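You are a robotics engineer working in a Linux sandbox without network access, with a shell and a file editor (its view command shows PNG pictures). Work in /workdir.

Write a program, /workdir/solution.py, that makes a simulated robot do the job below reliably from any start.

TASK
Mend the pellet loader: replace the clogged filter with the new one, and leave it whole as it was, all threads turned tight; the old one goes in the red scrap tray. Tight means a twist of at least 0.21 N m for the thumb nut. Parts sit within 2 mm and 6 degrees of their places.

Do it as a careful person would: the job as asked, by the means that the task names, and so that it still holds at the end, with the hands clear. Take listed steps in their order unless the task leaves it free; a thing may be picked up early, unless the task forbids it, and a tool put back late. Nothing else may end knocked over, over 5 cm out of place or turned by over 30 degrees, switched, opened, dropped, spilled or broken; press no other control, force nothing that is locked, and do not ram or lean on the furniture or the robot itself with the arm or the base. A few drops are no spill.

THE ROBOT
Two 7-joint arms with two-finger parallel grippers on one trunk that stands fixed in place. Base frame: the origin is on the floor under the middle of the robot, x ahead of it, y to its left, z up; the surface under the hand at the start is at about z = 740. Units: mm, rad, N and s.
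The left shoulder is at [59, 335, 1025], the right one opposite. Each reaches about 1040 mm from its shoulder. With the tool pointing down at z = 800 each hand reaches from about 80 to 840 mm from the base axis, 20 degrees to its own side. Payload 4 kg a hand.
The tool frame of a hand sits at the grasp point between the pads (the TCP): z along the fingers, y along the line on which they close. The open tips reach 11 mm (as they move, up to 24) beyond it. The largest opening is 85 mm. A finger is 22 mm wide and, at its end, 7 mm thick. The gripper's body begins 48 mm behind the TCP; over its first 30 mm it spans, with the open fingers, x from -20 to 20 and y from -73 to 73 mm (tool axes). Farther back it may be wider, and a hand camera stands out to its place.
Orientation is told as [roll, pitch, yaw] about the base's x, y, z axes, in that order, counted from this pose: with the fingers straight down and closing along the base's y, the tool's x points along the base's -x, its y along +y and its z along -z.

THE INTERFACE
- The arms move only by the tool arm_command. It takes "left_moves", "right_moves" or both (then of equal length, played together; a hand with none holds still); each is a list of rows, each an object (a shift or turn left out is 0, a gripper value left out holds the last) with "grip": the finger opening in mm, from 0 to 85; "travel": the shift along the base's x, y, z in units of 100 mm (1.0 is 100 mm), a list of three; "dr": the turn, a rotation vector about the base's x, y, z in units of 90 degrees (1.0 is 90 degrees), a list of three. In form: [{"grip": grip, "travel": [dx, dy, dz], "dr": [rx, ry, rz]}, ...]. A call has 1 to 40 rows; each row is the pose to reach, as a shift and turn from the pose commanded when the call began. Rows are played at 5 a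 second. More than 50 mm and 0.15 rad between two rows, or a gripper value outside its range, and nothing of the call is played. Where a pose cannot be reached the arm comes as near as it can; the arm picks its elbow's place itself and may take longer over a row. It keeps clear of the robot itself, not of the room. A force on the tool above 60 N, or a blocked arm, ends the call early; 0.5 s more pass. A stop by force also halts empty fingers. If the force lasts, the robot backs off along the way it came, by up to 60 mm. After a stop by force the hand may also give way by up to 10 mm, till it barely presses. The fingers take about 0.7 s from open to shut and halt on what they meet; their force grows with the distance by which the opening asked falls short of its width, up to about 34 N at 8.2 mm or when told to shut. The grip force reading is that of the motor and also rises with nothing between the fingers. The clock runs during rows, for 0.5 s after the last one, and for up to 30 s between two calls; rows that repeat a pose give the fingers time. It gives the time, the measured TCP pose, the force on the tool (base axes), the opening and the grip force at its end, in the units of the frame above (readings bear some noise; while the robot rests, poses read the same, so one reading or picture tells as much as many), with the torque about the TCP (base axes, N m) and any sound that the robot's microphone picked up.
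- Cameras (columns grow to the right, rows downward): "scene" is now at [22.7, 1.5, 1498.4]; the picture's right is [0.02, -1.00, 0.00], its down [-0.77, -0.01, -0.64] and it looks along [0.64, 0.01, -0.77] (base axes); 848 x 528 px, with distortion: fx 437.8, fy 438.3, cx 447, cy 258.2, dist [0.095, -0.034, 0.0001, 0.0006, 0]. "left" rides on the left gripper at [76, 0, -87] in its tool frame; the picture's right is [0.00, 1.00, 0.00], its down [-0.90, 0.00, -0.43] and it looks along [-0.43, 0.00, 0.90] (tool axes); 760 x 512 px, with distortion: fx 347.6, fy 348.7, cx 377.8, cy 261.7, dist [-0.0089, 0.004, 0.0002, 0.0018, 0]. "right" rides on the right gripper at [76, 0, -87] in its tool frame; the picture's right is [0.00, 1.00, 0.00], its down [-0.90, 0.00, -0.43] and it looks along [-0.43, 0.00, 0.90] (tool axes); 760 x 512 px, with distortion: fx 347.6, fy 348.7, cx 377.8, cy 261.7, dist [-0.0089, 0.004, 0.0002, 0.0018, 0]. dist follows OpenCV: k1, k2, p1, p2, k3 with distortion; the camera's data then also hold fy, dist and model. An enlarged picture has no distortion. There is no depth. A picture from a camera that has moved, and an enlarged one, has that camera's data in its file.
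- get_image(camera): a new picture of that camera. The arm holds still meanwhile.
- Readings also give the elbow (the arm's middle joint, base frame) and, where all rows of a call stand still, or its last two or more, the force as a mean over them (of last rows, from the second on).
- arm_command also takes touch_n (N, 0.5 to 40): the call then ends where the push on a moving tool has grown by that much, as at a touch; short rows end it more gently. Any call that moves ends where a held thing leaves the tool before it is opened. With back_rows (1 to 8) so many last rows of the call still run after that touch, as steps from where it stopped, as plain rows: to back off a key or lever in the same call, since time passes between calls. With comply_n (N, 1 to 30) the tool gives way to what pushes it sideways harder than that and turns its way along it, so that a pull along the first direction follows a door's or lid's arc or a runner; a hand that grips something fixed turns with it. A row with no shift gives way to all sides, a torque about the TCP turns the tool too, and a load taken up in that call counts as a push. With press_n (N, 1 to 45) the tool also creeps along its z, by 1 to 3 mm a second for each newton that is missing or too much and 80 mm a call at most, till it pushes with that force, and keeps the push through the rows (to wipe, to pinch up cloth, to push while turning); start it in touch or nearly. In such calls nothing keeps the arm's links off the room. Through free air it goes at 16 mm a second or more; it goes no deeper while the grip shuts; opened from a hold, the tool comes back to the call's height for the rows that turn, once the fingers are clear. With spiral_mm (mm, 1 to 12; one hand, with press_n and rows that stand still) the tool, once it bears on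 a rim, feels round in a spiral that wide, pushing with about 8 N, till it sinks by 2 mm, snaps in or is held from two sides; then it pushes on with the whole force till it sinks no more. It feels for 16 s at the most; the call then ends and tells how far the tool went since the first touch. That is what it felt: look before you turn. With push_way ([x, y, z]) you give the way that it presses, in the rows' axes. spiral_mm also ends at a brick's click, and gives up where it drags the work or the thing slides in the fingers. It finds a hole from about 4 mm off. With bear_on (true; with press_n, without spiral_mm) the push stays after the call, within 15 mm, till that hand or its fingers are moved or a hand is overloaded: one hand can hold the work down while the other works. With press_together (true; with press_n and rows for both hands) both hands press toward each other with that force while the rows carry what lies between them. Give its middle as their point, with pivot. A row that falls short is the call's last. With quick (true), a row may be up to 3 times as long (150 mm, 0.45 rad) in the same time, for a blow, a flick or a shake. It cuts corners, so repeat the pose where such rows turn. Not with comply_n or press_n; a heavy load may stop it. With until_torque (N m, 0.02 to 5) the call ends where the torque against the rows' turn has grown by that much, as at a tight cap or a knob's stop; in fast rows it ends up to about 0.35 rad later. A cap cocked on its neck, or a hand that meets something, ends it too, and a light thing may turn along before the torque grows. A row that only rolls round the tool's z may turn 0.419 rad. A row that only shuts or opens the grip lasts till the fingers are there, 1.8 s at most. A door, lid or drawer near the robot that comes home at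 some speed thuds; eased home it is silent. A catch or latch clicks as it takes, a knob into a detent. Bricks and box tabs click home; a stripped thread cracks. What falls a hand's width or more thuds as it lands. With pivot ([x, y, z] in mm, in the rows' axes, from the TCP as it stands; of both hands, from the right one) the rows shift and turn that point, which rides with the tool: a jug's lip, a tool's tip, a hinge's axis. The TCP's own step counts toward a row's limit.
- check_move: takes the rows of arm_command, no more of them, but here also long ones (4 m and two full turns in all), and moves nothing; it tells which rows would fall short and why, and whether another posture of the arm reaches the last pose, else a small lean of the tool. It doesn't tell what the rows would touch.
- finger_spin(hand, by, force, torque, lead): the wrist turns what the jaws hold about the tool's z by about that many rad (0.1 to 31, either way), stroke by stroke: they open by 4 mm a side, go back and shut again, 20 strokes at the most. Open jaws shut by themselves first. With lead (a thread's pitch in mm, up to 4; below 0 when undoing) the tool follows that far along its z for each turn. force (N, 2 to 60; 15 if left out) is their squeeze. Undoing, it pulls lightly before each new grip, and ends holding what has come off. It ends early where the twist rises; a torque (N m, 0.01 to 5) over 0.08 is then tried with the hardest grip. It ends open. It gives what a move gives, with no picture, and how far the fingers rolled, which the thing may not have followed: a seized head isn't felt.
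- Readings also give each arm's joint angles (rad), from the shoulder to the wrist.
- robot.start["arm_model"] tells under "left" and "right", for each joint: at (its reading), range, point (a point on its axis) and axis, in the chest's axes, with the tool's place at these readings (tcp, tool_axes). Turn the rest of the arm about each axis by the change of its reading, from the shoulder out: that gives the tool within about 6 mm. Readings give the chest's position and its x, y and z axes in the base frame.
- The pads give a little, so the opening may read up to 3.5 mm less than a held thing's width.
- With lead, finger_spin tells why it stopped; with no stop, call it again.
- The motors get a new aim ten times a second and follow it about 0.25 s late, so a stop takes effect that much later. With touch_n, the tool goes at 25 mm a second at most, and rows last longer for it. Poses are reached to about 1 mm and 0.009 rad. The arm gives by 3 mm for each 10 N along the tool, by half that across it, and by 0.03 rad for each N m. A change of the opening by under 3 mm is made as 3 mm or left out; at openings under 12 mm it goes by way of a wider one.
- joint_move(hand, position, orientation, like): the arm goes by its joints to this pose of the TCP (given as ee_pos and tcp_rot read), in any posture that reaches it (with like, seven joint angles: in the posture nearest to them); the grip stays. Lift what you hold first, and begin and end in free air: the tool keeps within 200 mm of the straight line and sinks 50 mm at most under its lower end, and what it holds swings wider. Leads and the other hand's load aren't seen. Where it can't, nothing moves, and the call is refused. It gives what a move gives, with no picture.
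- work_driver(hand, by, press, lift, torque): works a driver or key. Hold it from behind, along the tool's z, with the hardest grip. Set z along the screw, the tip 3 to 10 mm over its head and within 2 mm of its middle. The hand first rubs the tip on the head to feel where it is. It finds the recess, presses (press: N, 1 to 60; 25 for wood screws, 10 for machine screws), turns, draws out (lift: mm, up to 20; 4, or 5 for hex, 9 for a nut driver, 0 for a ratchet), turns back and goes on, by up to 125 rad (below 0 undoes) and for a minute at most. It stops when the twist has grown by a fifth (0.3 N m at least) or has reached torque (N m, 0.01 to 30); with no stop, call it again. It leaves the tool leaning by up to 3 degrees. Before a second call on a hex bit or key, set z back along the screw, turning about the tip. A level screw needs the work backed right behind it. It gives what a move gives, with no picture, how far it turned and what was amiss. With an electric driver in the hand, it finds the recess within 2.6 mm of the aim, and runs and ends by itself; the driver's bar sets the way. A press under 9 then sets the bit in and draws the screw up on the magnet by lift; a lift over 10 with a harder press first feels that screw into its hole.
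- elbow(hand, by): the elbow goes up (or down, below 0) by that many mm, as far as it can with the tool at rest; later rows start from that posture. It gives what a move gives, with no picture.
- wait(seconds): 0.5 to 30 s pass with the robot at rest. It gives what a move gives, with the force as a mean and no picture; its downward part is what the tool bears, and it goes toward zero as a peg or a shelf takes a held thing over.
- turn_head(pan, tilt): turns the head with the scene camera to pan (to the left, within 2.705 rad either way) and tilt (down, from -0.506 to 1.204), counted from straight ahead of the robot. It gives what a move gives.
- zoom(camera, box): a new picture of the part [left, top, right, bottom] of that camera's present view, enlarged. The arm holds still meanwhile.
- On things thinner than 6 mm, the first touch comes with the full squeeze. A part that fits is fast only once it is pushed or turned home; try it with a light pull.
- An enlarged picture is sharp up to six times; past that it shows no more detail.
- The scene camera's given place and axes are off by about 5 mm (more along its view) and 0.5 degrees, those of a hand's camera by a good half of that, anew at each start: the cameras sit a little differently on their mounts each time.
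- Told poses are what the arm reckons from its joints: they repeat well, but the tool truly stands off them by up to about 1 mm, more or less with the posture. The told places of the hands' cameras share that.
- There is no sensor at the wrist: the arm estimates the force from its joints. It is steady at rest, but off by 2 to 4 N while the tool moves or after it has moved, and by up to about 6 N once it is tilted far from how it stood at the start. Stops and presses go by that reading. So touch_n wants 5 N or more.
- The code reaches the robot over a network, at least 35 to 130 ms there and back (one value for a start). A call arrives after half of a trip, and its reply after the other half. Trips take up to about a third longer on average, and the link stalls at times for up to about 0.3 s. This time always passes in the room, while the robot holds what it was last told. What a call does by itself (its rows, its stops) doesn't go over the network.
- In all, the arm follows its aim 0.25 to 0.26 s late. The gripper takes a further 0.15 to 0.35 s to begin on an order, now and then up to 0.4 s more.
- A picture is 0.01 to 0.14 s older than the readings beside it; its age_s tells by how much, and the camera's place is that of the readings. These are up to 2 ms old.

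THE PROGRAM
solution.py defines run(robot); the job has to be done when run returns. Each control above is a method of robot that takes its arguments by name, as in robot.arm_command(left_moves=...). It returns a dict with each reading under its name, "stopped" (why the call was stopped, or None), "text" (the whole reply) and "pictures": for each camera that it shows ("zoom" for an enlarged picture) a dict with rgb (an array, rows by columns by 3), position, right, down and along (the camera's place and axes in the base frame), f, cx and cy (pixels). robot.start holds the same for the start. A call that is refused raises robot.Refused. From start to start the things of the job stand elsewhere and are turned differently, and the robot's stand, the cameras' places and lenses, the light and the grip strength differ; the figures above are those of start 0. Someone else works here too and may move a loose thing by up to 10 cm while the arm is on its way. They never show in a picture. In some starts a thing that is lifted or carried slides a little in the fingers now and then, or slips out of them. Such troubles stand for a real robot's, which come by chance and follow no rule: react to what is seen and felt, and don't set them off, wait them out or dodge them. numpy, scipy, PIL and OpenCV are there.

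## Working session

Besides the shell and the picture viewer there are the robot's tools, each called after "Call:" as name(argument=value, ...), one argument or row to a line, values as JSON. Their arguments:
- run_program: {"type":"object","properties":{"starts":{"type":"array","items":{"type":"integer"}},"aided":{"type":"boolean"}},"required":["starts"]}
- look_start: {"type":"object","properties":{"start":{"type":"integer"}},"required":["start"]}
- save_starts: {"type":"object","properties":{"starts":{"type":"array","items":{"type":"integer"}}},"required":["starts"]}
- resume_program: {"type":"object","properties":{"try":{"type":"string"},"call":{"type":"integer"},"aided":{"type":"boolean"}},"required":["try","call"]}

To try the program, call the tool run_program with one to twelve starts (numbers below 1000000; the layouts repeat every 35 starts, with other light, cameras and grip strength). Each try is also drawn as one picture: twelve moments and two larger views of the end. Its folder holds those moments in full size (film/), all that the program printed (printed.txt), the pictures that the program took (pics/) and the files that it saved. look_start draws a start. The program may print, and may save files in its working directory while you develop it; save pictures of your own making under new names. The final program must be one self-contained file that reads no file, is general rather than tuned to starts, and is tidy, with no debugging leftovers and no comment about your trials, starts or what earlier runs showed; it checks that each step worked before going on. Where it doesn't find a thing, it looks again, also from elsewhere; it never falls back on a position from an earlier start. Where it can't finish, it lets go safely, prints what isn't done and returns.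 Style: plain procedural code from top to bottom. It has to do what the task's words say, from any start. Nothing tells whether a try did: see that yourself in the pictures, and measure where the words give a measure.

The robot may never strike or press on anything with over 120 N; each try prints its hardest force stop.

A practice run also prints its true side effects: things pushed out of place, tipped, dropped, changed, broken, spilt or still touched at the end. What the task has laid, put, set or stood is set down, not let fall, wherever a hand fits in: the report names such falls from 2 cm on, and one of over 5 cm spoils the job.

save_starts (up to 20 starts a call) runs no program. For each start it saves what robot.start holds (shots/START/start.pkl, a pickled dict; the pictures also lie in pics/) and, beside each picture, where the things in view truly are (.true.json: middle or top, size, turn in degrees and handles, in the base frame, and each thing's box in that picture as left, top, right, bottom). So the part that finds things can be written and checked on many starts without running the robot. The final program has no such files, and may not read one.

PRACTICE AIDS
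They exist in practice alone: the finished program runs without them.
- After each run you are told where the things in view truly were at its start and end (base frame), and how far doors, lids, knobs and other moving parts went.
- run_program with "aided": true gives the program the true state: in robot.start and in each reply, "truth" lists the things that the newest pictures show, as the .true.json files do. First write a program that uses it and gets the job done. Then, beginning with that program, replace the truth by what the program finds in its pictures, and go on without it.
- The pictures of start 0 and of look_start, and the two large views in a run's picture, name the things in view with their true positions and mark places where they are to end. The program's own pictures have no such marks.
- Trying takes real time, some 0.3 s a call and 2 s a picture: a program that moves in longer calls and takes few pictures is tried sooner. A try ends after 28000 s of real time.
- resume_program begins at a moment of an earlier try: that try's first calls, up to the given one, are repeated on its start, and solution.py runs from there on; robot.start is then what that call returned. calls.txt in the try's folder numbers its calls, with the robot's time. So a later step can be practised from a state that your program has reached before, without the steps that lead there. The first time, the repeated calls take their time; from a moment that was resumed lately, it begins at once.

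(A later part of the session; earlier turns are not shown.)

```bash
cd /workdir && cat src/e_task.py
```

```text
# ---------------------------------------------------------------- taking and setting down

TILTS = (0, 0.1, 0.2, 0.28, 0.35, 0.45, 0.55, 0.65, 0.75)
HOVER = 45.0


def opening(kind):
    return PARTS[kind]["width"] + 20


def pinch_state(thing, heading, tilt):
    return np.array([*(thing["at"] + PARTS[thing["kind"]]["hold"] * UP), heading, tilt])


def pose_costs(hand, name, thing, headings, tilt):
    """How awkward each heading is for having the fingers round the thing; infinite where they cannot be."""
    body, cylinders = body_points(opening(thing["kind"])), obstacles(name)
    cylinders = cylinders[apart(cylinders, thing["at"]) < 220]
    rise = max(HOVER, STUD_TOP + 10 - thing["at"][2] if apart(thing["at"], things["housing"]["at"]) < 60 else 0)
    costs = np.full(len(headings), np.inf)
    for k, heading in enumerate(headings):
        state, askew = pinch_state(thing, heading, tilt), abs(wrap(heading - outward(hand, thing["at"])))
        if askew < 2.2 - 1.5 * tilt and in_reach(hand, state) and in_reach(hand, raised(state, rise)):
            points = state[:3] + body @ tool_axes(state).T
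            level, height = gaps(points, cylinders)
            room = level[height < 1.5].min(initial=16)
            if room > 1 and points[:, 2].min() > TABLE + 1:
                costs[k] = 2 * tilt + 0.3 * askew + (16 - room) / 6
    return costs


def plan(hand, name, target=None, tilts=TILTS):
    """The best heading and tilt to take a thing with, so that it can also be put at the target."""
    thing, best = things[name], (np.inf, None)
    headings = outward(hand, thing["at"]) + np.arange(-2.1, 2.2, 0.15)
    for tilt in tilts:
        if 2 * tilt > best[0]:
            break
        costs = pose_costs(hand, name, thing, headings, tilt)
        if target and np.isfinite(costs).any():
            there = pose_costs(hand, name, target, headings + wrap(yaw_of(target["rot"] @ thing["rot"].T)), tilt)
            costs += there if thing["kind"] in ("lid", "cover") else there.min()
        if costs.min() < best[0]:
            best = (costs.min(), (headings[np.argmin(costs)], tilt))
    return best[1]


def hover_and_see(hand, name, heading, tilt):
    """Goes over a thing and looks at it; tells whether it stands where it was believed to."""
    thing = things[name]
    use(hand)
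    travel(hand, raised(pinch_state(thing, heading, tilt), HOVER), opening(thing["kind"]))
    pic = look(hand)
    seen = sight(name, pic, 30) or (sight(name, pic, 150, TABLE) if thing["at"][2] < TABLE + 5 else None)
    if seen is None:
        things[name] = dict(thing, lost=True)
        return False
    log("seen", name, seen["at"], yaw_of(seen["rot"]), seen["match"])  #D
    if hand == "left" or thing["at"][2] < TABLE + 5:
        things[name] = seen
    return apart(seen["at"], thing["at"]) < 12


def take(hand, name, choose):
    """Grips a thing with the heading and tilt that choose gives; it is looked at twice on the way."""
    part = PARTS[things[name]["kind"]]
    for _ in range(8):
        if things[name].get("lost"):
            search(name)
        stance = choose()
        if stance is None:
            return False
        if not hover_and_see(hand, name, *stance):
            continue
        thing = things[name]
        state = pinch_state(thing, *stance)
        play(hand, [raised(state, HOVER - 5)] + line(raised(state, HOVER - 5), state, 15) + [state])
        if measured(hand)[2] > state[2] + 3:
            raise Setback(f"the fingers met something on their way round the {name}")
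        seen = fit(look(hand), thing, spread=(9, 9, 1 if hand == "left" else 5, 0, 0, 0.2))
        log("between", name, seen["at"] - thing["at"], seen["match"])  #D
        if seen["match"] > 0.4 and apart(seen["at"], thing["at"]) < 6:
            set_grip(hand, 0)
            if abs(reading(hand, "grip_width") - part["width"]) < 4:
                hold(hand, name, thing)
                world[hand]["held"]["at"][1] = 0
                return True
            set_grip(hand, opening(thing["kind"]))
    raise Setback(f"the {name} could not be gripped")


def let_go(hand):
    """Takes the load off the held thing, opens and draws up."""
    state, kind = world[hand]["state"].copy(), world[hand]["held"]["kind"]
    state[2] = measured(hand)[2] - 0.5
    move(hand, state)
    put_away(hand)
    set_grip(hand, opening(kind))
    move(hand, raised(state, HOVER), 25)


def free_spot(hand, near):
    """The free place on the table for the held thing that is nearest to a point and well within reach."""
    held, loader = world[hand]["held"], things["housing"]["at"]
    radius = max(np.hypot(x, y) + r for x, y, r, _, _ in PARTS[held["kind"]]["solids"])
    x, y = np.meshgrid(np.arange(-300, 100 - radius, 10), np.arange(-400, 450, 10))
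    places = loader + np.column_stack([x.ravel(), y.ravel(), 0 * x.ravel()])
    level, height = gaps(places, obstacles(held["name"]))
    room = (level - radius - np.where(height < -32, 65, 45)).min(1)
    beyond = np.maximum(np.abs(apart(places, SHOULDER["left"]) - 510) - 170, apart(places, SHOULDER[hand]) - 760)
    return places[np.argmin(apart(places, near) + 20 * np.maximum(-room, 0) + 20 * np.maximum(beyond, 0))]


def carrying_heading(hand, foot, wanted):
    """The heading nearest to the wanted one with which the hand can bring its load to this point."""
    out = outward(hand, foot)
    for askew in np.clip(wrap(wanted - out), -1.5, 1.5) * np.linspace(1, 0, 8):
        if in_reach(hand, raised(carrying_state(hand, foot, out + askew), 36)):
            break
    return out + askew


def set_down(hand, foot, heading):
    """Lowers the held thing till it bears, and lets go."""
    state = carrying_state(hand, foot, heading)
    for depth in range(4, 24, 4):
        play(hand, line(world[hand]["state"], raised(state, 8), 15) * (depth == 4)
             + line(raised(state, 12 - depth), raised(state, -depth), 5))
        if measured(hand)[2] > state[2] - depth + 1.8:
            break
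    log("set down", held_pose(hand)["at"])  #D
    name = world[hand]["held"]["name"]
    if held_pose(hand)["at"][2] > foot[2] + 14:
        raise Setback(f"something is under the {name}")
    let_go(hand)
    things[name]["at"][2] = foot[2]
    seen = sight(name, look(hand), 30)
    things[name] = seen or dict(things[name], lost=True)


def park(hand):
    """Sets the held thing down on a free place nearby."""
    state = world[hand]["state"]
    foot = free_spot(hand, state)
    heading = carrying_heading(hand, foot, outward(hand, foot) if world[hand]["held"]["kind"] == "nut" else state[3])
    travel(hand, carrying_state(hand, foot + 36 * UP, heading))
    set_down(hand, foot, heading)


def fetch(hand, name, target, tilts=TILTS):
    """Takes a thing so that it can be put at the target; if that cannot be done at once, it is first brought nearer."""
    for _ in range(3):
        if take(hand, name, lambda: plan(hand, name, target, tilts)):
            return
        helper = hand if plan(hand, name) else "right" if hand == "left" else "left"
        if not take(helper, name, lambda: plan(helper, name)):
            break
        park(helper)
    raise Setback(f"there is no way to get the fingers round the {name}")


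def on_table(name):
    if things[name].get("lost"):
        search(name)
    return things[name]["at"][2] < TABLE + 5


def lower_into_place(name, heading, holds=lambda state: True):
    """Brings the held part over its place and lowers it, trying a little to each side where it bears too early."""
    home, part = homes[name], PARTS[homes[name]["kind"]]
    over = np.array([*home["at"][:2], part["entry"]])
    travel("left", carrying_state("left", over + UP * max(10, STUD_TOP + 8 - part["entry"]), heading))
    shifts = [np.zeros(3)] + [r * toward(a) for r, n in ((2, 6), (4, 10)) for a in np.linspace(0, 2 * np.pi, n, endpoint=False)]
    for shift in shifts:
        check_hold("left")
        if name == "lid":
            heading = measured("left")[3] + wrap(yaw_of(home["rot"] @ held_pose("left")["rot"].T), 2 * np.pi / 3)
        state = carrying_state("left", over + shift, heading)
        if not in_reach("left", raised(state, -10)):
            break
        move("left", raised(state, 4), 15)
        state -= (measured("left") - raised(state, 4)) * [0.7, 0.7, 0, 0.7, 0]
        move("left", raised(state, -5.5), 3.5)
        log("try", name, shift, held_pose("left")["at"] - over, reading("left", "contact_force"))  #D
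        if home["kind"] == "nut":
            if held_pose("left")["at"][2] < part["entry"] - 1.1 and holds(state):
                return
        elif held_pose("left")["at"][2] < part["entry"] - 2.7:
            move("left", raised(state, part["seat"] - part["entry"] - 4), 4)
            log("seated", name, held_pose("left")["at"] - home["at"])  #D
            if held_pose("left")["at"][2] < part["seat"] + 3:
                return
        move("left", raised(world["left"]["state"], state[2] + 8 - world["left"]["state"][2]), 10)
    raise Setback(f"the {name} does not go into its place")


# ---------------------------------------------------------------- thumb nuts

def nut_stance(name):
    """How the hand works a nut: its heading, its tilt, and the two headings between which it can turn."""
    stud = homes[name]["at"]
    out = outward("left", stud)
    for tilt, sweep in ((0, 2.4), (0.15, 0.85), (0.25, 0.85), (0.35, 0.85)):
        if in_reach("left", np.array([stud[0], stud[1], STUD_TOP + 18, out + sweep, tilt])):
            break
    radial = stud - things["housing"]["at"]
    return out + np.clip(wrap(np.arctan2(radial[1], radial[0]) - out, np.pi), -sweep, sweep), tilt, out - sweep, out + sweep


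def swing(heading, rise=0.0):
    """Turns the left hand about the upright axis of the nut; rise lifts or presses it meanwhile."""
    arm = world["left"]
    start, tilted = arm["state"], abs(arm["state"][4]) > 0.01
    states = line(raised(start, rise / 2), start + [0, 0, rise, heading - start[3], 0], spin=0.25 if tilted else 0.4)
    if arm["held"]:
        for state in states:
            state[:3] += (tool_axes(start) - tool_axes(state)) @ arm["held"]["at"]
    play("left", [raised(start, rise / 2)] + states, quick=tilted)


def regrip(name, risen, heading):
    """Opens, turns to this heading and shuts on the nut, which stands that far over its seat."""
    state = pinch_state(homes[name], world["left"]["state"][3], nut_stance(name)[1])
    if reading("left", "grip_width") < 34:
        set_grip("left", 39)
    move("left", raised(state, risen), grip=39)
    swing(heading)
    set_grip("left", 0)
    if abs(reading("left", "grip_width") - PARTS["nut"]["width"]) > 4:
        things[name] = dict(things[name], lost=True)
        raise Setback(f"the {name} is not on its stud")


def roll(name, risen, rounds):
    """Spins a loose nut by circling the open pads round its rim; rounds above zero undo it."""
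    heading, tilt = nut_stance(name)[:2]
    set_grip("left", 39)
    move("left", raised(pinch_state(homes[name], world["left"]["state"][3], tilt), risen))
    swing(heading)
    set_grip("left", 35)
    state, axes = world["left"]["state"], turn(UP * heading)
    corners = [state + [*(axes @ [x, -y * np.sign(rounds), 0]), 0, 0] for x, y in ((10, 9.5), (-10, 9.5), (-10, -9.5), (10, -9.5))]
    play("left", corners * abs(rounds) + [state, state])


def nut_rise(name, expected):
    """How far over its seat the camera sees the nut between the open fingers, or None."""
    pic, heading = look("left"), world["left"]["state"][3]
    found = [best_fit(pic, dict(homes[name], at=homes[name]["at"] + z * UP), spread=(0.3, 1, 5, 0, 0, 1), axes=turn(UP * heading))
             for z in (expected - 2, expected + 2)]
    seen = max(found, key=lambda t: t["match"])
    log("rise", name, expected, seen["at"] - homes[name]["at"], seen["match"])  #D
    return seen["at"][2] - homes[name]["at"][2] if seen["match"] > 0.45 else None


def unscrew(name):
    """Undoes a nut and ends holding it just over its stud."""
    heading, tilt, low, high = nut_stance(name)
    risen = things[name].get("risen")
    if risen is None:
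        if not hover_and_see("left", name, heading, tilt):
            raise Setback(f"the {name} is not on its stud")
        homes[name] = thing_at("nut", things[name]["at"])
        move("left", pinch_state(homes[name], heading, tilt), 15)
        regrip(name, 0, (low + high) / 2 - 0.85)
        things[name]["risen"] = 0
        swing((low + high) / 2 + 0.85)
        log("loose", reading("left", "ft_torque"))  #D
        roll(name, 0.5, 14)
        risen = np.clip(nut_rise(name, 5.5) or 5.5, 0, THREAD)
    else:
        travel("left", raised(pinch_state(homes[name], heading, tilt), HOVER), 39)
    for _ in range(int(1.3 * THREAD / RISE_PER_RAD / (high - low)) + 2):
        things[name]["risen"] = risen
        regrip(name, risen, low)
        before = measured("left")[2]
        swing(high, 5)
        risen = min(risen + RISE_PER_RAD * (high - low), THREAD)
        log("stroke", risen, measured("left")[2] - before, reading("left", "contact_force"), reading("left", "grip_width"))  #D
        if measured("left")[2] > before + 3.2:
            foot = homes[name]["at"] + UP * (THREAD - RISE_PER_RAD * (high - low) / 2 + measured("left")[2] - before)
            hold("left", name, thing_at("nut", foot))
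            move("left", raised(world["left"]["state"], 5))
            if measured("left")[2] > before + 7:
                return
            world["left"]["held"] = None
    raise Setback(f"the {name} does not come off")


def start_thread(name, state):
    """Turns the nut that has sunk onto its stud, and tells by a light pull whether the thread has taken."""
    low = nut_stance(name)[2]
    swing(max(low, state[3] - 3))
    before, pressed = measured("left")[2], world["left"]["state"]
    move("left", raised(pressed, before + 4.5 - pressed[2]))
    log("pull", name, held_pose("left")["at"] - homes[name]["at"], measured("left")[2] - before, reading("left", "contact_force"))  #D
    if measured("left")[2] < before + 2.5:
        return True
    move("left", raised(world["left"]["state"], 6))
    swing(state[3])
    return False


def twist(name):
    """The torque on the left hand about the nut's axis."""
    lever = (reading("left", "ee_pos") - homes[name]["at"]) / 1000
    return (reading("left", "ft_torque") + np.cross(lever, reading("left", "contact_force")))[2]


def tighten(name):
    """Turns a seated nut in small steps till it resists well beyond tight; tells whether it did."""
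    _, _, low, high = nut_stance(name)
    start = (low + high) / 2 + 0.75
    set_grip("left", 39)
    move("left", pinch_state(homes[name], world["left"]["state"][3], world["left"]["state"][4]))
    swing(start + 0.1)
    swing(start)
    idle, twists = twist(name), []
    set_grip("left", 0)
    for step in range(1, 27):
        play("left", [pinch_state(homes[name], start - 0.06 * step, world["left"]["state"][4])])
        twists.append(twist(name) - idle)
        if step > 2 and min(twists[-1], twists[-2] + 0.12) > TIGHT + 0.16:
            break
    set_grip("left", 39)
    log("tighten", name, idle, np.array(twists), twist(name))  #D
    return np.sort(twists)[-2] > TIGHT + 0.07


# ---------------------------------------------------------------- the job

def remove(name):
    """Takes a part off the loader and parks it."""
    if on_table(name):
        return
    if name in NUTS:
        unscrew(name)
    else:
        fetch("left", name, None)
        if name == "lid" and apart(things[name]["at"], homes[name]["at"]) < 2:
            log("lid home", things[name]["at"] - homes[name]["at"], yaw_of(things[name]["rot"]), yaw_of(homes[name]["rot"]))  #D
    park("left")
    if not on_table(name):
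        raise Setback(f"the {name} is still on the loader")


def see_tray(pic):
    """Brings the tray's place up to date from a picture; tells whether it shows the tray."""
    guesses = [things["tray"], spot_tray(pic, things["tray"]["at"], 260)]
    found = [fit(pic, guess, spread=(30, 30, 3, 0, 0, 0.3), reaches=(24, 12, 6, 3, 2)) for guess in guesses if guess]
    seen = max(found, key=lambda t: t["match"])
    log("tray", seen["at"], yaw_of(seen["rot"]), seen["match"])  #D
    if seen["match"] > 0.45:
        things["tray"] = thing_at("tray", [*seen["at"][:2], TABLE], yaw_of(seen["rot"]))
    return seen["match"] > 0.45


def in_tray(name):
    tray = things["tray"]
    return on_table(name) and (np.abs((things[name]["at"] - tray["at"]) @ tray["rot"])[:2] < [55, 40]).all()


def scrap(name):
    """Sets the clogged filter down in the scrap tray."""
    if in_tray(name):
        return
    fetch("right", name, thing_at(name, things["tray"]["at"] + 4 * UP))
    for _ in range(5):
        foot = things["tray"]["at"] + 4 * UP
        heading = outward("right", foot)
        travel("right", carrying_state("right", foot + 42 * UP, heading))
        if not see_tray(look("right")):
            travel("right", carrying_state("right", foot - 150 * toward(heading) + 90 * UP, heading))
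            see_tray(look("scene"))
        elif apart(things["tray"]["at"], foot) < 8:
            set_down("right", foot, heading)
            break
    if world["right"]["held"] or not in_tray(name):
        raise Setback(f"the {name} is not in the tray")


def install(name):
    """Puts the new filter, the cover or the lid into its place."""
    fetch("left", name, homes[name], TILTS[:5])
    pose, state = held_pose("left"), world["left"]["state"]
    wanted = state[3] + wrap(yaw_of(homes[name]["rot"] @ pose["rot"].T)) if name != "new filter" else outward("left", homes[name]["at"])
    lower_into_place(name, wanted)
    let_go("left")
    things[name] = dict(homes[name])
    seen = fit(look("left"), things[name], spread=(3, 3, 5, 0.03, 0.03, 0.1))
    log("installed", name, seen["at"] - homes[name]["at"], seen["rot"][:2, 2], seen["match"])  #D
    if seen["match"] < 0.4 or np.linalg.norm(seen["at"] - homes[name]["at"]) > 5:
        things[name]["lost"] = True
        raise Setback(f"the {name} does not sit right")


def fasten(name):
    """Puts a nut on its stud, runs it down and turns it tight."""
    heading, tilt, low, high = nut_stance(name)
    if things[name].get("risen") is None:
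        fetch("left", name, None, (tilt,))
        lower_into_place(name, max(heading, low + 1), lambda state: start_thread(name, state))
        move("left", raised(world["left"]["state"], measured("left")[2] - world["left"]["state"][2]))
        put_away("left")
        things[name] = dict(homes[name], risen=THREAD - 0.3)
        for _ in range(1 if high - low > 3 else 2):
            regrip(name, things[name]["risen"], min(high, low + 3.2))
            swing(low, -2)
    else:
        travel("left", raised(pinch_state(homes[name], heading, tilt), HOVER), 39)
    for rounds in (20, 8, 8, 8):
        roll(name, 1, -rounds)
        risen = nut_rise(name, 0)
        things[name]["risen"] = 0
        if (risen is None or risen < 1.5) and tighten(name):
            move("left", raised(world["left"]["state"], HOVER))
            return
    raise Setback(f"the {name} does not get tight")


def empty_hands():
    """Sets down what a hand still holds, or opens it, and draws it up."""
    for hand in SHOULDER:
        arm = world[hand]
        if arm["held"]:
            park(hand)
        elif arm["state"][2] < TABLE + 180:
            set_grip(hand, max(reading(hand, "grip_width"), 39))
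            move(hand, raised(arm["state"], HOVER))


def persist(step, *args):
    """Does a step, trying again after each setback."""
    for attempt in range(6):
        try:
            checkpoint(step, args, attempt)  #D
            if attempt:
                empty_hands()
            return step(*args)
        except Setback as setback:
            print(f"{' '.join([step.__name__, *args])}: {setback}")
    raise Setback("giving up")


def run(robot):
    things.clear()
    homes.clear()
    world.update(robot=robot, reply=robot.start)
    for hand in SHOULDER:
        world[hand] = dict(held=None, fix=np.zeros(6))
    steps = [(unfold, "left"), (unfold, "right"), (find_spares,), (find_loader,), (calibrate,)]
    steps += [(remove, name) for name in NUTS + ["lid", "cover"]] + [(scrap, "old filter")]
    steps += [(install, name) for name in ("new filter", "cover", "lid")] + [(fasten, name) for name in NUTS]
    steps = begin(robot, steps)  #D
    try:
        while steps:
            persist(*steps[0])
            steps.pop(0)
        print("The new filter is in, the loader is closed and tight, and the clogged filter is in the tray.")
    except (Setback, robot.Refused) as trouble:
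        print(f"Not done ({trouble}):", ", ".join(" ".join([step.__name__, *args]) for step, *args in steps))
    try:
        persist(empty_hands)
        for hand in SHOULDER:
            persist(use, hand)
    except (Setback, robot.Refused) as trouble:
        print("The hands could not be drawn clear:", trouble)
    finish()  #D
```

```bash
cd /workdir && cat dev/build.py dev/off.py dev/t4.py
```

```text
"""build.py [final] | [resume=TRY:STEP[:ATTEMPT]] [stop=STEP] [extra=file]"""
import sys,pickle,base64,glob
src=''.join(open(f).read() for f in sorted(glob.glob('/workdir/src/*.py')))
opt=dict(a.split('=') for a in sys.argv[1:] if '=' in a)
def loadall(f):
    out=[]
    with open(f,'rb') as h:
        while True:
            try: out.append(pickle.load(h))
            except EOFError: return out
if 'final' in sys.argv:
    src=''.join(l for l in src.splitlines(True) if not l.rstrip().endswith('#D'))
else:
    cfg=''
    if 'stop' in opt: cfg+='DBG["stop"]=%r\n'%(tuple(opt['stop'].split(',')),)
    if 'resume' in opt:
        t,step,*k=opt['resume'].split(':')
        st=[s for s in loadall(f'/workdir/runs/{t}/checkpoints.pkl') if s['step']==tuple(step.split(','))][int(k[0]) if k else 0]
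        cfg+='DBG["resume"]=%r\n'%base64.b64encode(pickle.dumps(st)).decode(); print('resume',t,'call',st['calls'])
    src+=open('/workdir/dev/debug.py').read().replace('#CONFIG',cfg)
    if 'extra' in opt: src+=open(opt['extra']).read()
open('/workdir/solution.py','w').write(src); compile(src,'solution.py','exec'); print(len(src.splitlines()),'lines')
import glob,pickle,sys,time,copy
from PIL import Image
exec(''.join(open(f).read() for f in sorted(glob.glob('/workdir/src/*.py'))))
np.set_printoptions(precision=2,suppress=True,linewidth=200)
VERB=[False]
def log(*a):
    if VERB[0]: print(*a)
def loadall(f):
    out=[]
    with open(f,'rb') as h:
        while True:
            try: out.append(pickle.load(h))
            except EOFError: return out
def shots(run):
    S=loadall(f'/workdir/runs/{run}/shots.pkl'); F=[f for f in glob.glob(f'/workdir/runs/{run}/pics/*.png')]
    F=sorted(F,key=lambda f:int(f.split('/')[-1].split('_')[0]))[-len(S):]
    for s,f in zip(S,F): s['file']=f; s['run']=run
    return S
def raw(s):
    rgb=np.array(Image.open(s['file']).convert('RGB')); assert int(rgb.astype(np.int64).sum())==s['sum'],s['file']
    return dict(s['pic'],rgb=rgb)
def pic_of(s,fix=None):
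    things.clear(); things.update(copy.deepcopy(s['things'])); homes.clear(); homes.update(s['homes'])
    if s['camera']=='scene': return prepared(raw(s))
    return prepared(corrected(raw(s),s['fix'] if fix is None else fix),*s['pose'],s['width'])
def draw(pic,ts,half=None,label=''):
    im=(255*(pic['rgb']/255.)**.6).astype('u1'); im=cv2.resize(im,None,fx=2,fy=2,interpolation=cv2.INTER_CUBIC)
    cs,_=cv2.findContours(cv2.resize((pic['free']<.5).astype('u1'),None,fx=2,fy=2),cv2.RETR_LIST,cv2.CHAIN_APPROX_SIMPLE); cv2.drawContours(im,cs,-1,(255,255,0),1)
    for t in ts:
        for u in outline(pic,t)[1]: cv2.circle(im,tuple(np.round(u*2+.5).astype(int)),1,(255,0,0) if t['kind']!='cover' else (0,0,255),-1)
    if half:
        u=(project(pic,ts[0]['at']+UP*PARTS[ts[0]['kind']]['height']/2)*2).astype(int); x=np.clip(u[0]-half,0,im.shape[1]-2*half); y=np.clip(u[1]-half,0,im.shape[0]-2*half); im=im[y:y+2*half,x:x+2*half]
    im=np.ascontiguousarray(im); cv2.putText(im,label,(3,int(im.shape[1]/22)),0,im.shape[1]/600,(255,0,255),1+im.shape[1]//700)
    return im
def sheet(ims,cols,size=500):
    ims=[cv2.resize(i,(size,int(size*i.shape[0]/i.shape[1])),interpolation=cv2.INTER_AREA) for i in ims]; h=max(i.shape[0] for i in ims)
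    W=np.zeros((h*((len(ims)+cols-1)//cols),size*cols,3),'u1')
    for k,i in enumerate(ims): W[k//cols*h:k//cols*h+i.shape[0],k%cols*size:(k%cols+1)*size]=i
    Image.fromarray(W).save('/workdir/pics/m.png')
exec(open('/workdir/dev/off.py').read())
C={'0':(660,150),'22':(660,150),'28':(710,100),'7':(660,0)}
def edges(pic,thing,reach):
    local,pixels,across,scale=outline(pic,thing); n=int(2*reach*scale); off=.5*np.arange(-n,n+1)
    st=edge_strength(pic,thing['kind'],pixels[:,None]+off[:,None]*across[:,None],across); b=np.argmax(st*(1-.5*(off/off[-1])**2),1).clip(1,2*n-1); r=np.arange(len(b))
    l,p,rr=(st[r,b+k] for k in(-1,0,1)); f=off[b]+.25*np.clip((rr-l)/np.maximum(2*p-l-rr,1e-6),-2,2); ok=(p>.04)&(p>=np.maximum(l,rr))
    return local[ok],(pixels+f[:,None]*across)[ok],across[ok]
D=[];fixes=[]
for k,c in C.items():
    S=shots('016_start'+k)[2:7]; A=[];b=[];P=[pic_of(s) for s in S]
    for pic in P[1:]:
        f=max((fit(pic,dict(rough_fit(pic,thing_at('lid',[*c,820+z]),12),rot=np.eye(3)),spread=(5,5,3,0,0,0)) for z in(-8,-4,0,4,8)),key=lambda t:t['match'])
        A.append(np.stack([pic['right'],pic['down'],pic['along']],1)); b.append(np.array([*c,820])-f['at']); print(k,f['at'],f['match'])
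    t=np.linalg.lstsq(np.vstack(A),np.hstack(b),rcond=None)[0]; base=np.r_[t,0,0,0]
    ch,m=fit_edges(lambda x:[(corrected(p,base+x[:6]),thing_at('lid',[c[0]+x[6],c[1]+x[7],820])) for p in P],[2,2,2,.006,.006,.006,2,2],(2,1.5,1,1,1))
    fix=base+ch[:6]; print('  t',t,'fix',fix[:3],np.degrees(fix[3:]),'c',ch[6:],m); fixes.append(fix)
    for i,p in enumerate(P):
        q=pic_of(S[i],fix); lid=fit(q,thing_at('lid',[c[0]+ch[6],c[1]+ch[7],820]),spread=(1,1,1,0,0,0)); N=[]
        for a in STUD_ANGLES:
            st=np.array([*c,825])+80*toward(a); n=fit(q,rough_fit(q,thing_at('nut',st),6))
            if n['match']>.4: N.append(n)
            print('     ',(n['at']-st)[:2],round(n['match'],2),end='')
        print('  lid',lid['at']-[*c,820])
        D.append((len(fixes)-1,q,lid,edges(q,lid,1.5),[(n,edges(q,n,1.0)) for n in N]))
def lidres(x):
    R=[]
    for j,(k,q,lid,(loc,px,ac),_) in enumerate(D):
        r=np.hypot(loc[:,0],loc[:,1]); u=loc[:,:2]/r[:,None]; g=np.select([abs(r-14)<.01,abs(r-37)<.01,(abs(r-68)<.01)&(loc[:,2]>2),abs(r-68)<.01],[0,1,2,3],4)
        G=np.array([[x[0],63],[x[1],x[2]],[x[3],x[4]],[x[3],x[5]],[0,0]])[g]; pts=lid['at']+x[6+3*j:9+3*j]+np.c_[u*G[:,:1],G[:,1]]
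        R.append((((project(corrected(q,x[66+6*k:72+6*k]),pts)-px)*ac).sum(1))[g<4])
    return np.concatenate(R+[x[6:66]/.4,(x[66:].reshape(4,6)/[3,3,3,.01,.01,.01]).ravel()])
r=least_squares(lidres,np.r_[14,37,38,68,4.7,.5,np.zeros(60+24)],loss='cauchy',f_scale=.4,x_scale='jac'); print('lid',r.x[:6],np.median(abs(r.fun)),r.x[66:].reshape(4,6)[:,:3])
NN=[(q,n,e) for _,q,_,_,N in D for n,e in N]
def nutres(x):
    R=[]
    for j,(q,n,(loc,px,ac)) in enumerate(NN):
        r=np.hypot(loc[:,0],loc[:,1]); a=np.arctan2(loc[:,1],loc[:,0]); g=np.select([r<6,loc[:,2]>17.9,loc[:,2]>17],[0,1,2],3)
        G=np.array([[x[0],18],[x[1],18],[x[2],x[3]],[x[2],x[4]]])[g]; rad=G[:,0]+(g>0)*(x[5]*np.cos(8*a)+x[6]*np.cos(16*a))
        pts=n['at']+[*x[7+3*j:9+3*j],0]+np.c_[rad*np.cos(a),rad*np.sin(a),G[:,1]]@(n['rot']@turn(UP*x[9+3*j])).T
        R.append(((project(q,pts)-px)*ac).sum(1))
    return np.concatenate(R)
r=least_squares(nutres,np.r_[4.6,13.6,13.8,17.6,7.2,1.15,0,np.zeros(3*len(NN))],loss='cauchy',f_scale=.4,x_scale='jac'); print('nut',r.x[:7],np.median(abs(r.fun)),len(NN))
sheet([draw(q,[n],110,'%.2f'%n['match']) for q,n,_ in NN[:30]],6,260)
```

```bash
cd /workdir && cat dev/debug.py; cat dev/t1.py; ls runs; ls runs/016_start0 runs/016_start0/pics; nproc; free -g | head -2
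```

```text
# ---------------------------------------------------------------- debugging only
import pickle, base64, copy
np.set_printoptions(precision=2, suppress=True, linewidth=220)
DBG = dict(calls=0, shots=[], resume=None, only=None, stop=None)
#CONFIG


class Counter:
    def __init__(self, robot):
        self.robot = robot

    def __getattr__(self, name):
        f = getattr(self.robot, name)
        if name in ("start", "Refused"):
            return f
        def call(**kw):
            r = f(**kw)
            DBG["calls"] += 1
            DBG["last"] = r
            return r
        return call


def fmt(x):
    if isinstance(x, (float, np.floating)):
        return "%.3f" % x
    return str(x)


def log(*a):
    with open("log.txt", "a") as f:
        print("%6.1f #%d" % (world["reply"].get("clock", 0), DBG["calls"]), *[fmt(x) for x in a], file=f)


def remark(hand):
    r = world["reply"]
    extra = [l for l in r["text"].split("\n") if l and not l.startswith(("left", "right", "chest", "head", "clock", "truth"))]
    if extra:
        log("TEXT", extra, measured(hand), reading(hand, "contact_force"), reading(hand, "grip_width"))


def keep(camera, pic):
    truth = DBG["last"].get("truth")
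    shot = dict(n=DBG["calls"], camera=camera, pic={k: v for k, v in pic.items() if k != "rgb"}, truth=truth, things=copy.deepcopy(things), homes=copy.deepcopy(homes), clock=world["reply"].get("clock"))
    shot["sum"] = int(pic["rgb"].astype(np.int64).sum())
    if camera != "scene":
        shot.update(pose=tool_pose(camera), width=reading(camera, "grip_width"), fix=world[camera]["fix"], held=copy.deepcopy(world[camera]["held"]))
    with open("shots.pkl", "ab") as f:
        pickle.dump(shot, f)
    if truth and camera != "scene":
        p = tool_pose(camera)[0]
        near = [t for t in truth if "centre" in t and apart(t["centre"], p) < 25]
        log("  truth", [(t["name"], t["centre"], t["foot_top_z"][0], t["yaw"], t["tilt"]) for t in near], "hand", measured(camera))


def checkpoint(step, args, attempt):
    log("STEP", step.__name__, args, attempt)
    if all("state" in world[h] for h in SHOULDER):
        state = dict(calls=DBG["calls"], step=(step.__name__, *args), things=things, homes=homes, hands={h: world[h] for h in SHOULDER})
        with open("checkpoints.pkl", "ab") as f:
            pickle.dump(state, f)


def begin(robot, steps):
    world["robot"] = Counter(robot)
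    names = [(s[0].__name__, *s[1:]) for s in steps]
    if DBG["stop"]:
        steps = steps[:names.index(DBG["stop"])]
    if DBG["resume"]:
        state = pickle.loads(base64.b64decode(DBG["resume"]))
        things.update(state["things"]); homes.update(state["homes"]); world.update(state["hands"]); DBG["calls"] = state["calls"]
        world["reply"] = world["robot"].wait(seconds=0.5)
        steps = steps[names.index(state["step"]):]
    return steps


def finish():
    look("scene")
    log("END")
import json,pickle,time
exec(open('src/a_head.py').read()+open('src/c_vision.py').read())
np.set_printoptions(precision=1,suppress=True,linewidth=200)
for s in range(35):
    d=pickle.load(open(f'shots/{s}/start.pkl','rb')); T={}
    for c in ['scene','left','right']:
        for t in json.load(open(f'shots/{s}/pics/000_{c}.true.json'))['things']: T[t['name']]=np.array(t.get('centre',t.get('top')))
    t0=time.time(); pic=prepared(d['pictures']['scene']); m=np.array([620.,0,0])
    c,y,q=spot_loader(pic,m,480); tr=spot_tray(pic,m,520)
    F=[(best_fit(pic,x),x['contrast']) for x in spots(pic,'new filter',m,480,TABLE)]
    print(s,(c-T['housing lid']+[13,0,0])[:2],round(np.degrees(y)),'%.2f'%q,'| tray',None if tr is None else (tr['at']-T['red scrap tray'])[:2],'|',[(str((f['at']-T['new filter'])[:2].round()),'%.2f %.2f'%(f['match'],k)) for f,k in F[:3]])
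print(time.time()-t0)
002_start1
004_start1
005_start0
006_start0
007_start0
007_start28
008_start0
008_start1
008_start2
008_start3
008_start4
008_start5
009_start0
010_start0
011_start0
012_start0
013_start0
014_start0
015_start0
016_start0
016_start22
016_start28
016_start7
runs/016_start0:
calls.txt
checkpoints.pkl
film
film.png
log.txt
pics
printed.txt
shots.pkl
solution.py

runs/016_start0/pics:
000_left.json
000_left.png
000_right.json
000_right.png
000_scene.json
000_scene.png
006_scene.json
006_scene.png
008_scene.json
008_scene.png
010_left.json
010_left.png
013_left.json
013_left.png
015_left.json
015_left.png
018_left.json
018_left.png
020_left.json
020_left.png
025_left.json
025_left.png
028_left.json
028_left.png
031_left.json
031_left.png
033_left.json
033_left.png
039_left.json
039_left.png
041_left.json
041_left.png
044_left.json
044_left.png
046_left.json
046_left.png
052_left.json
052_left.png
054_left.json
054_left.png
057_left.json
057_left.png
059_left.json
059_left.png
065_left.json
065_left.png
067_left.json
067_left.png
070_left.json
070_left.png
072_left.json
072_left.png
077_left.json
077_left.png
080_left.json
080_left.png
082_left.json
082_left.png
085_left.json
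085_left.png
091_scene.json
091_scene.png
2
               total        used        free      shared  buff/cache   available
Mem:               3           0           3           0           0           3
```

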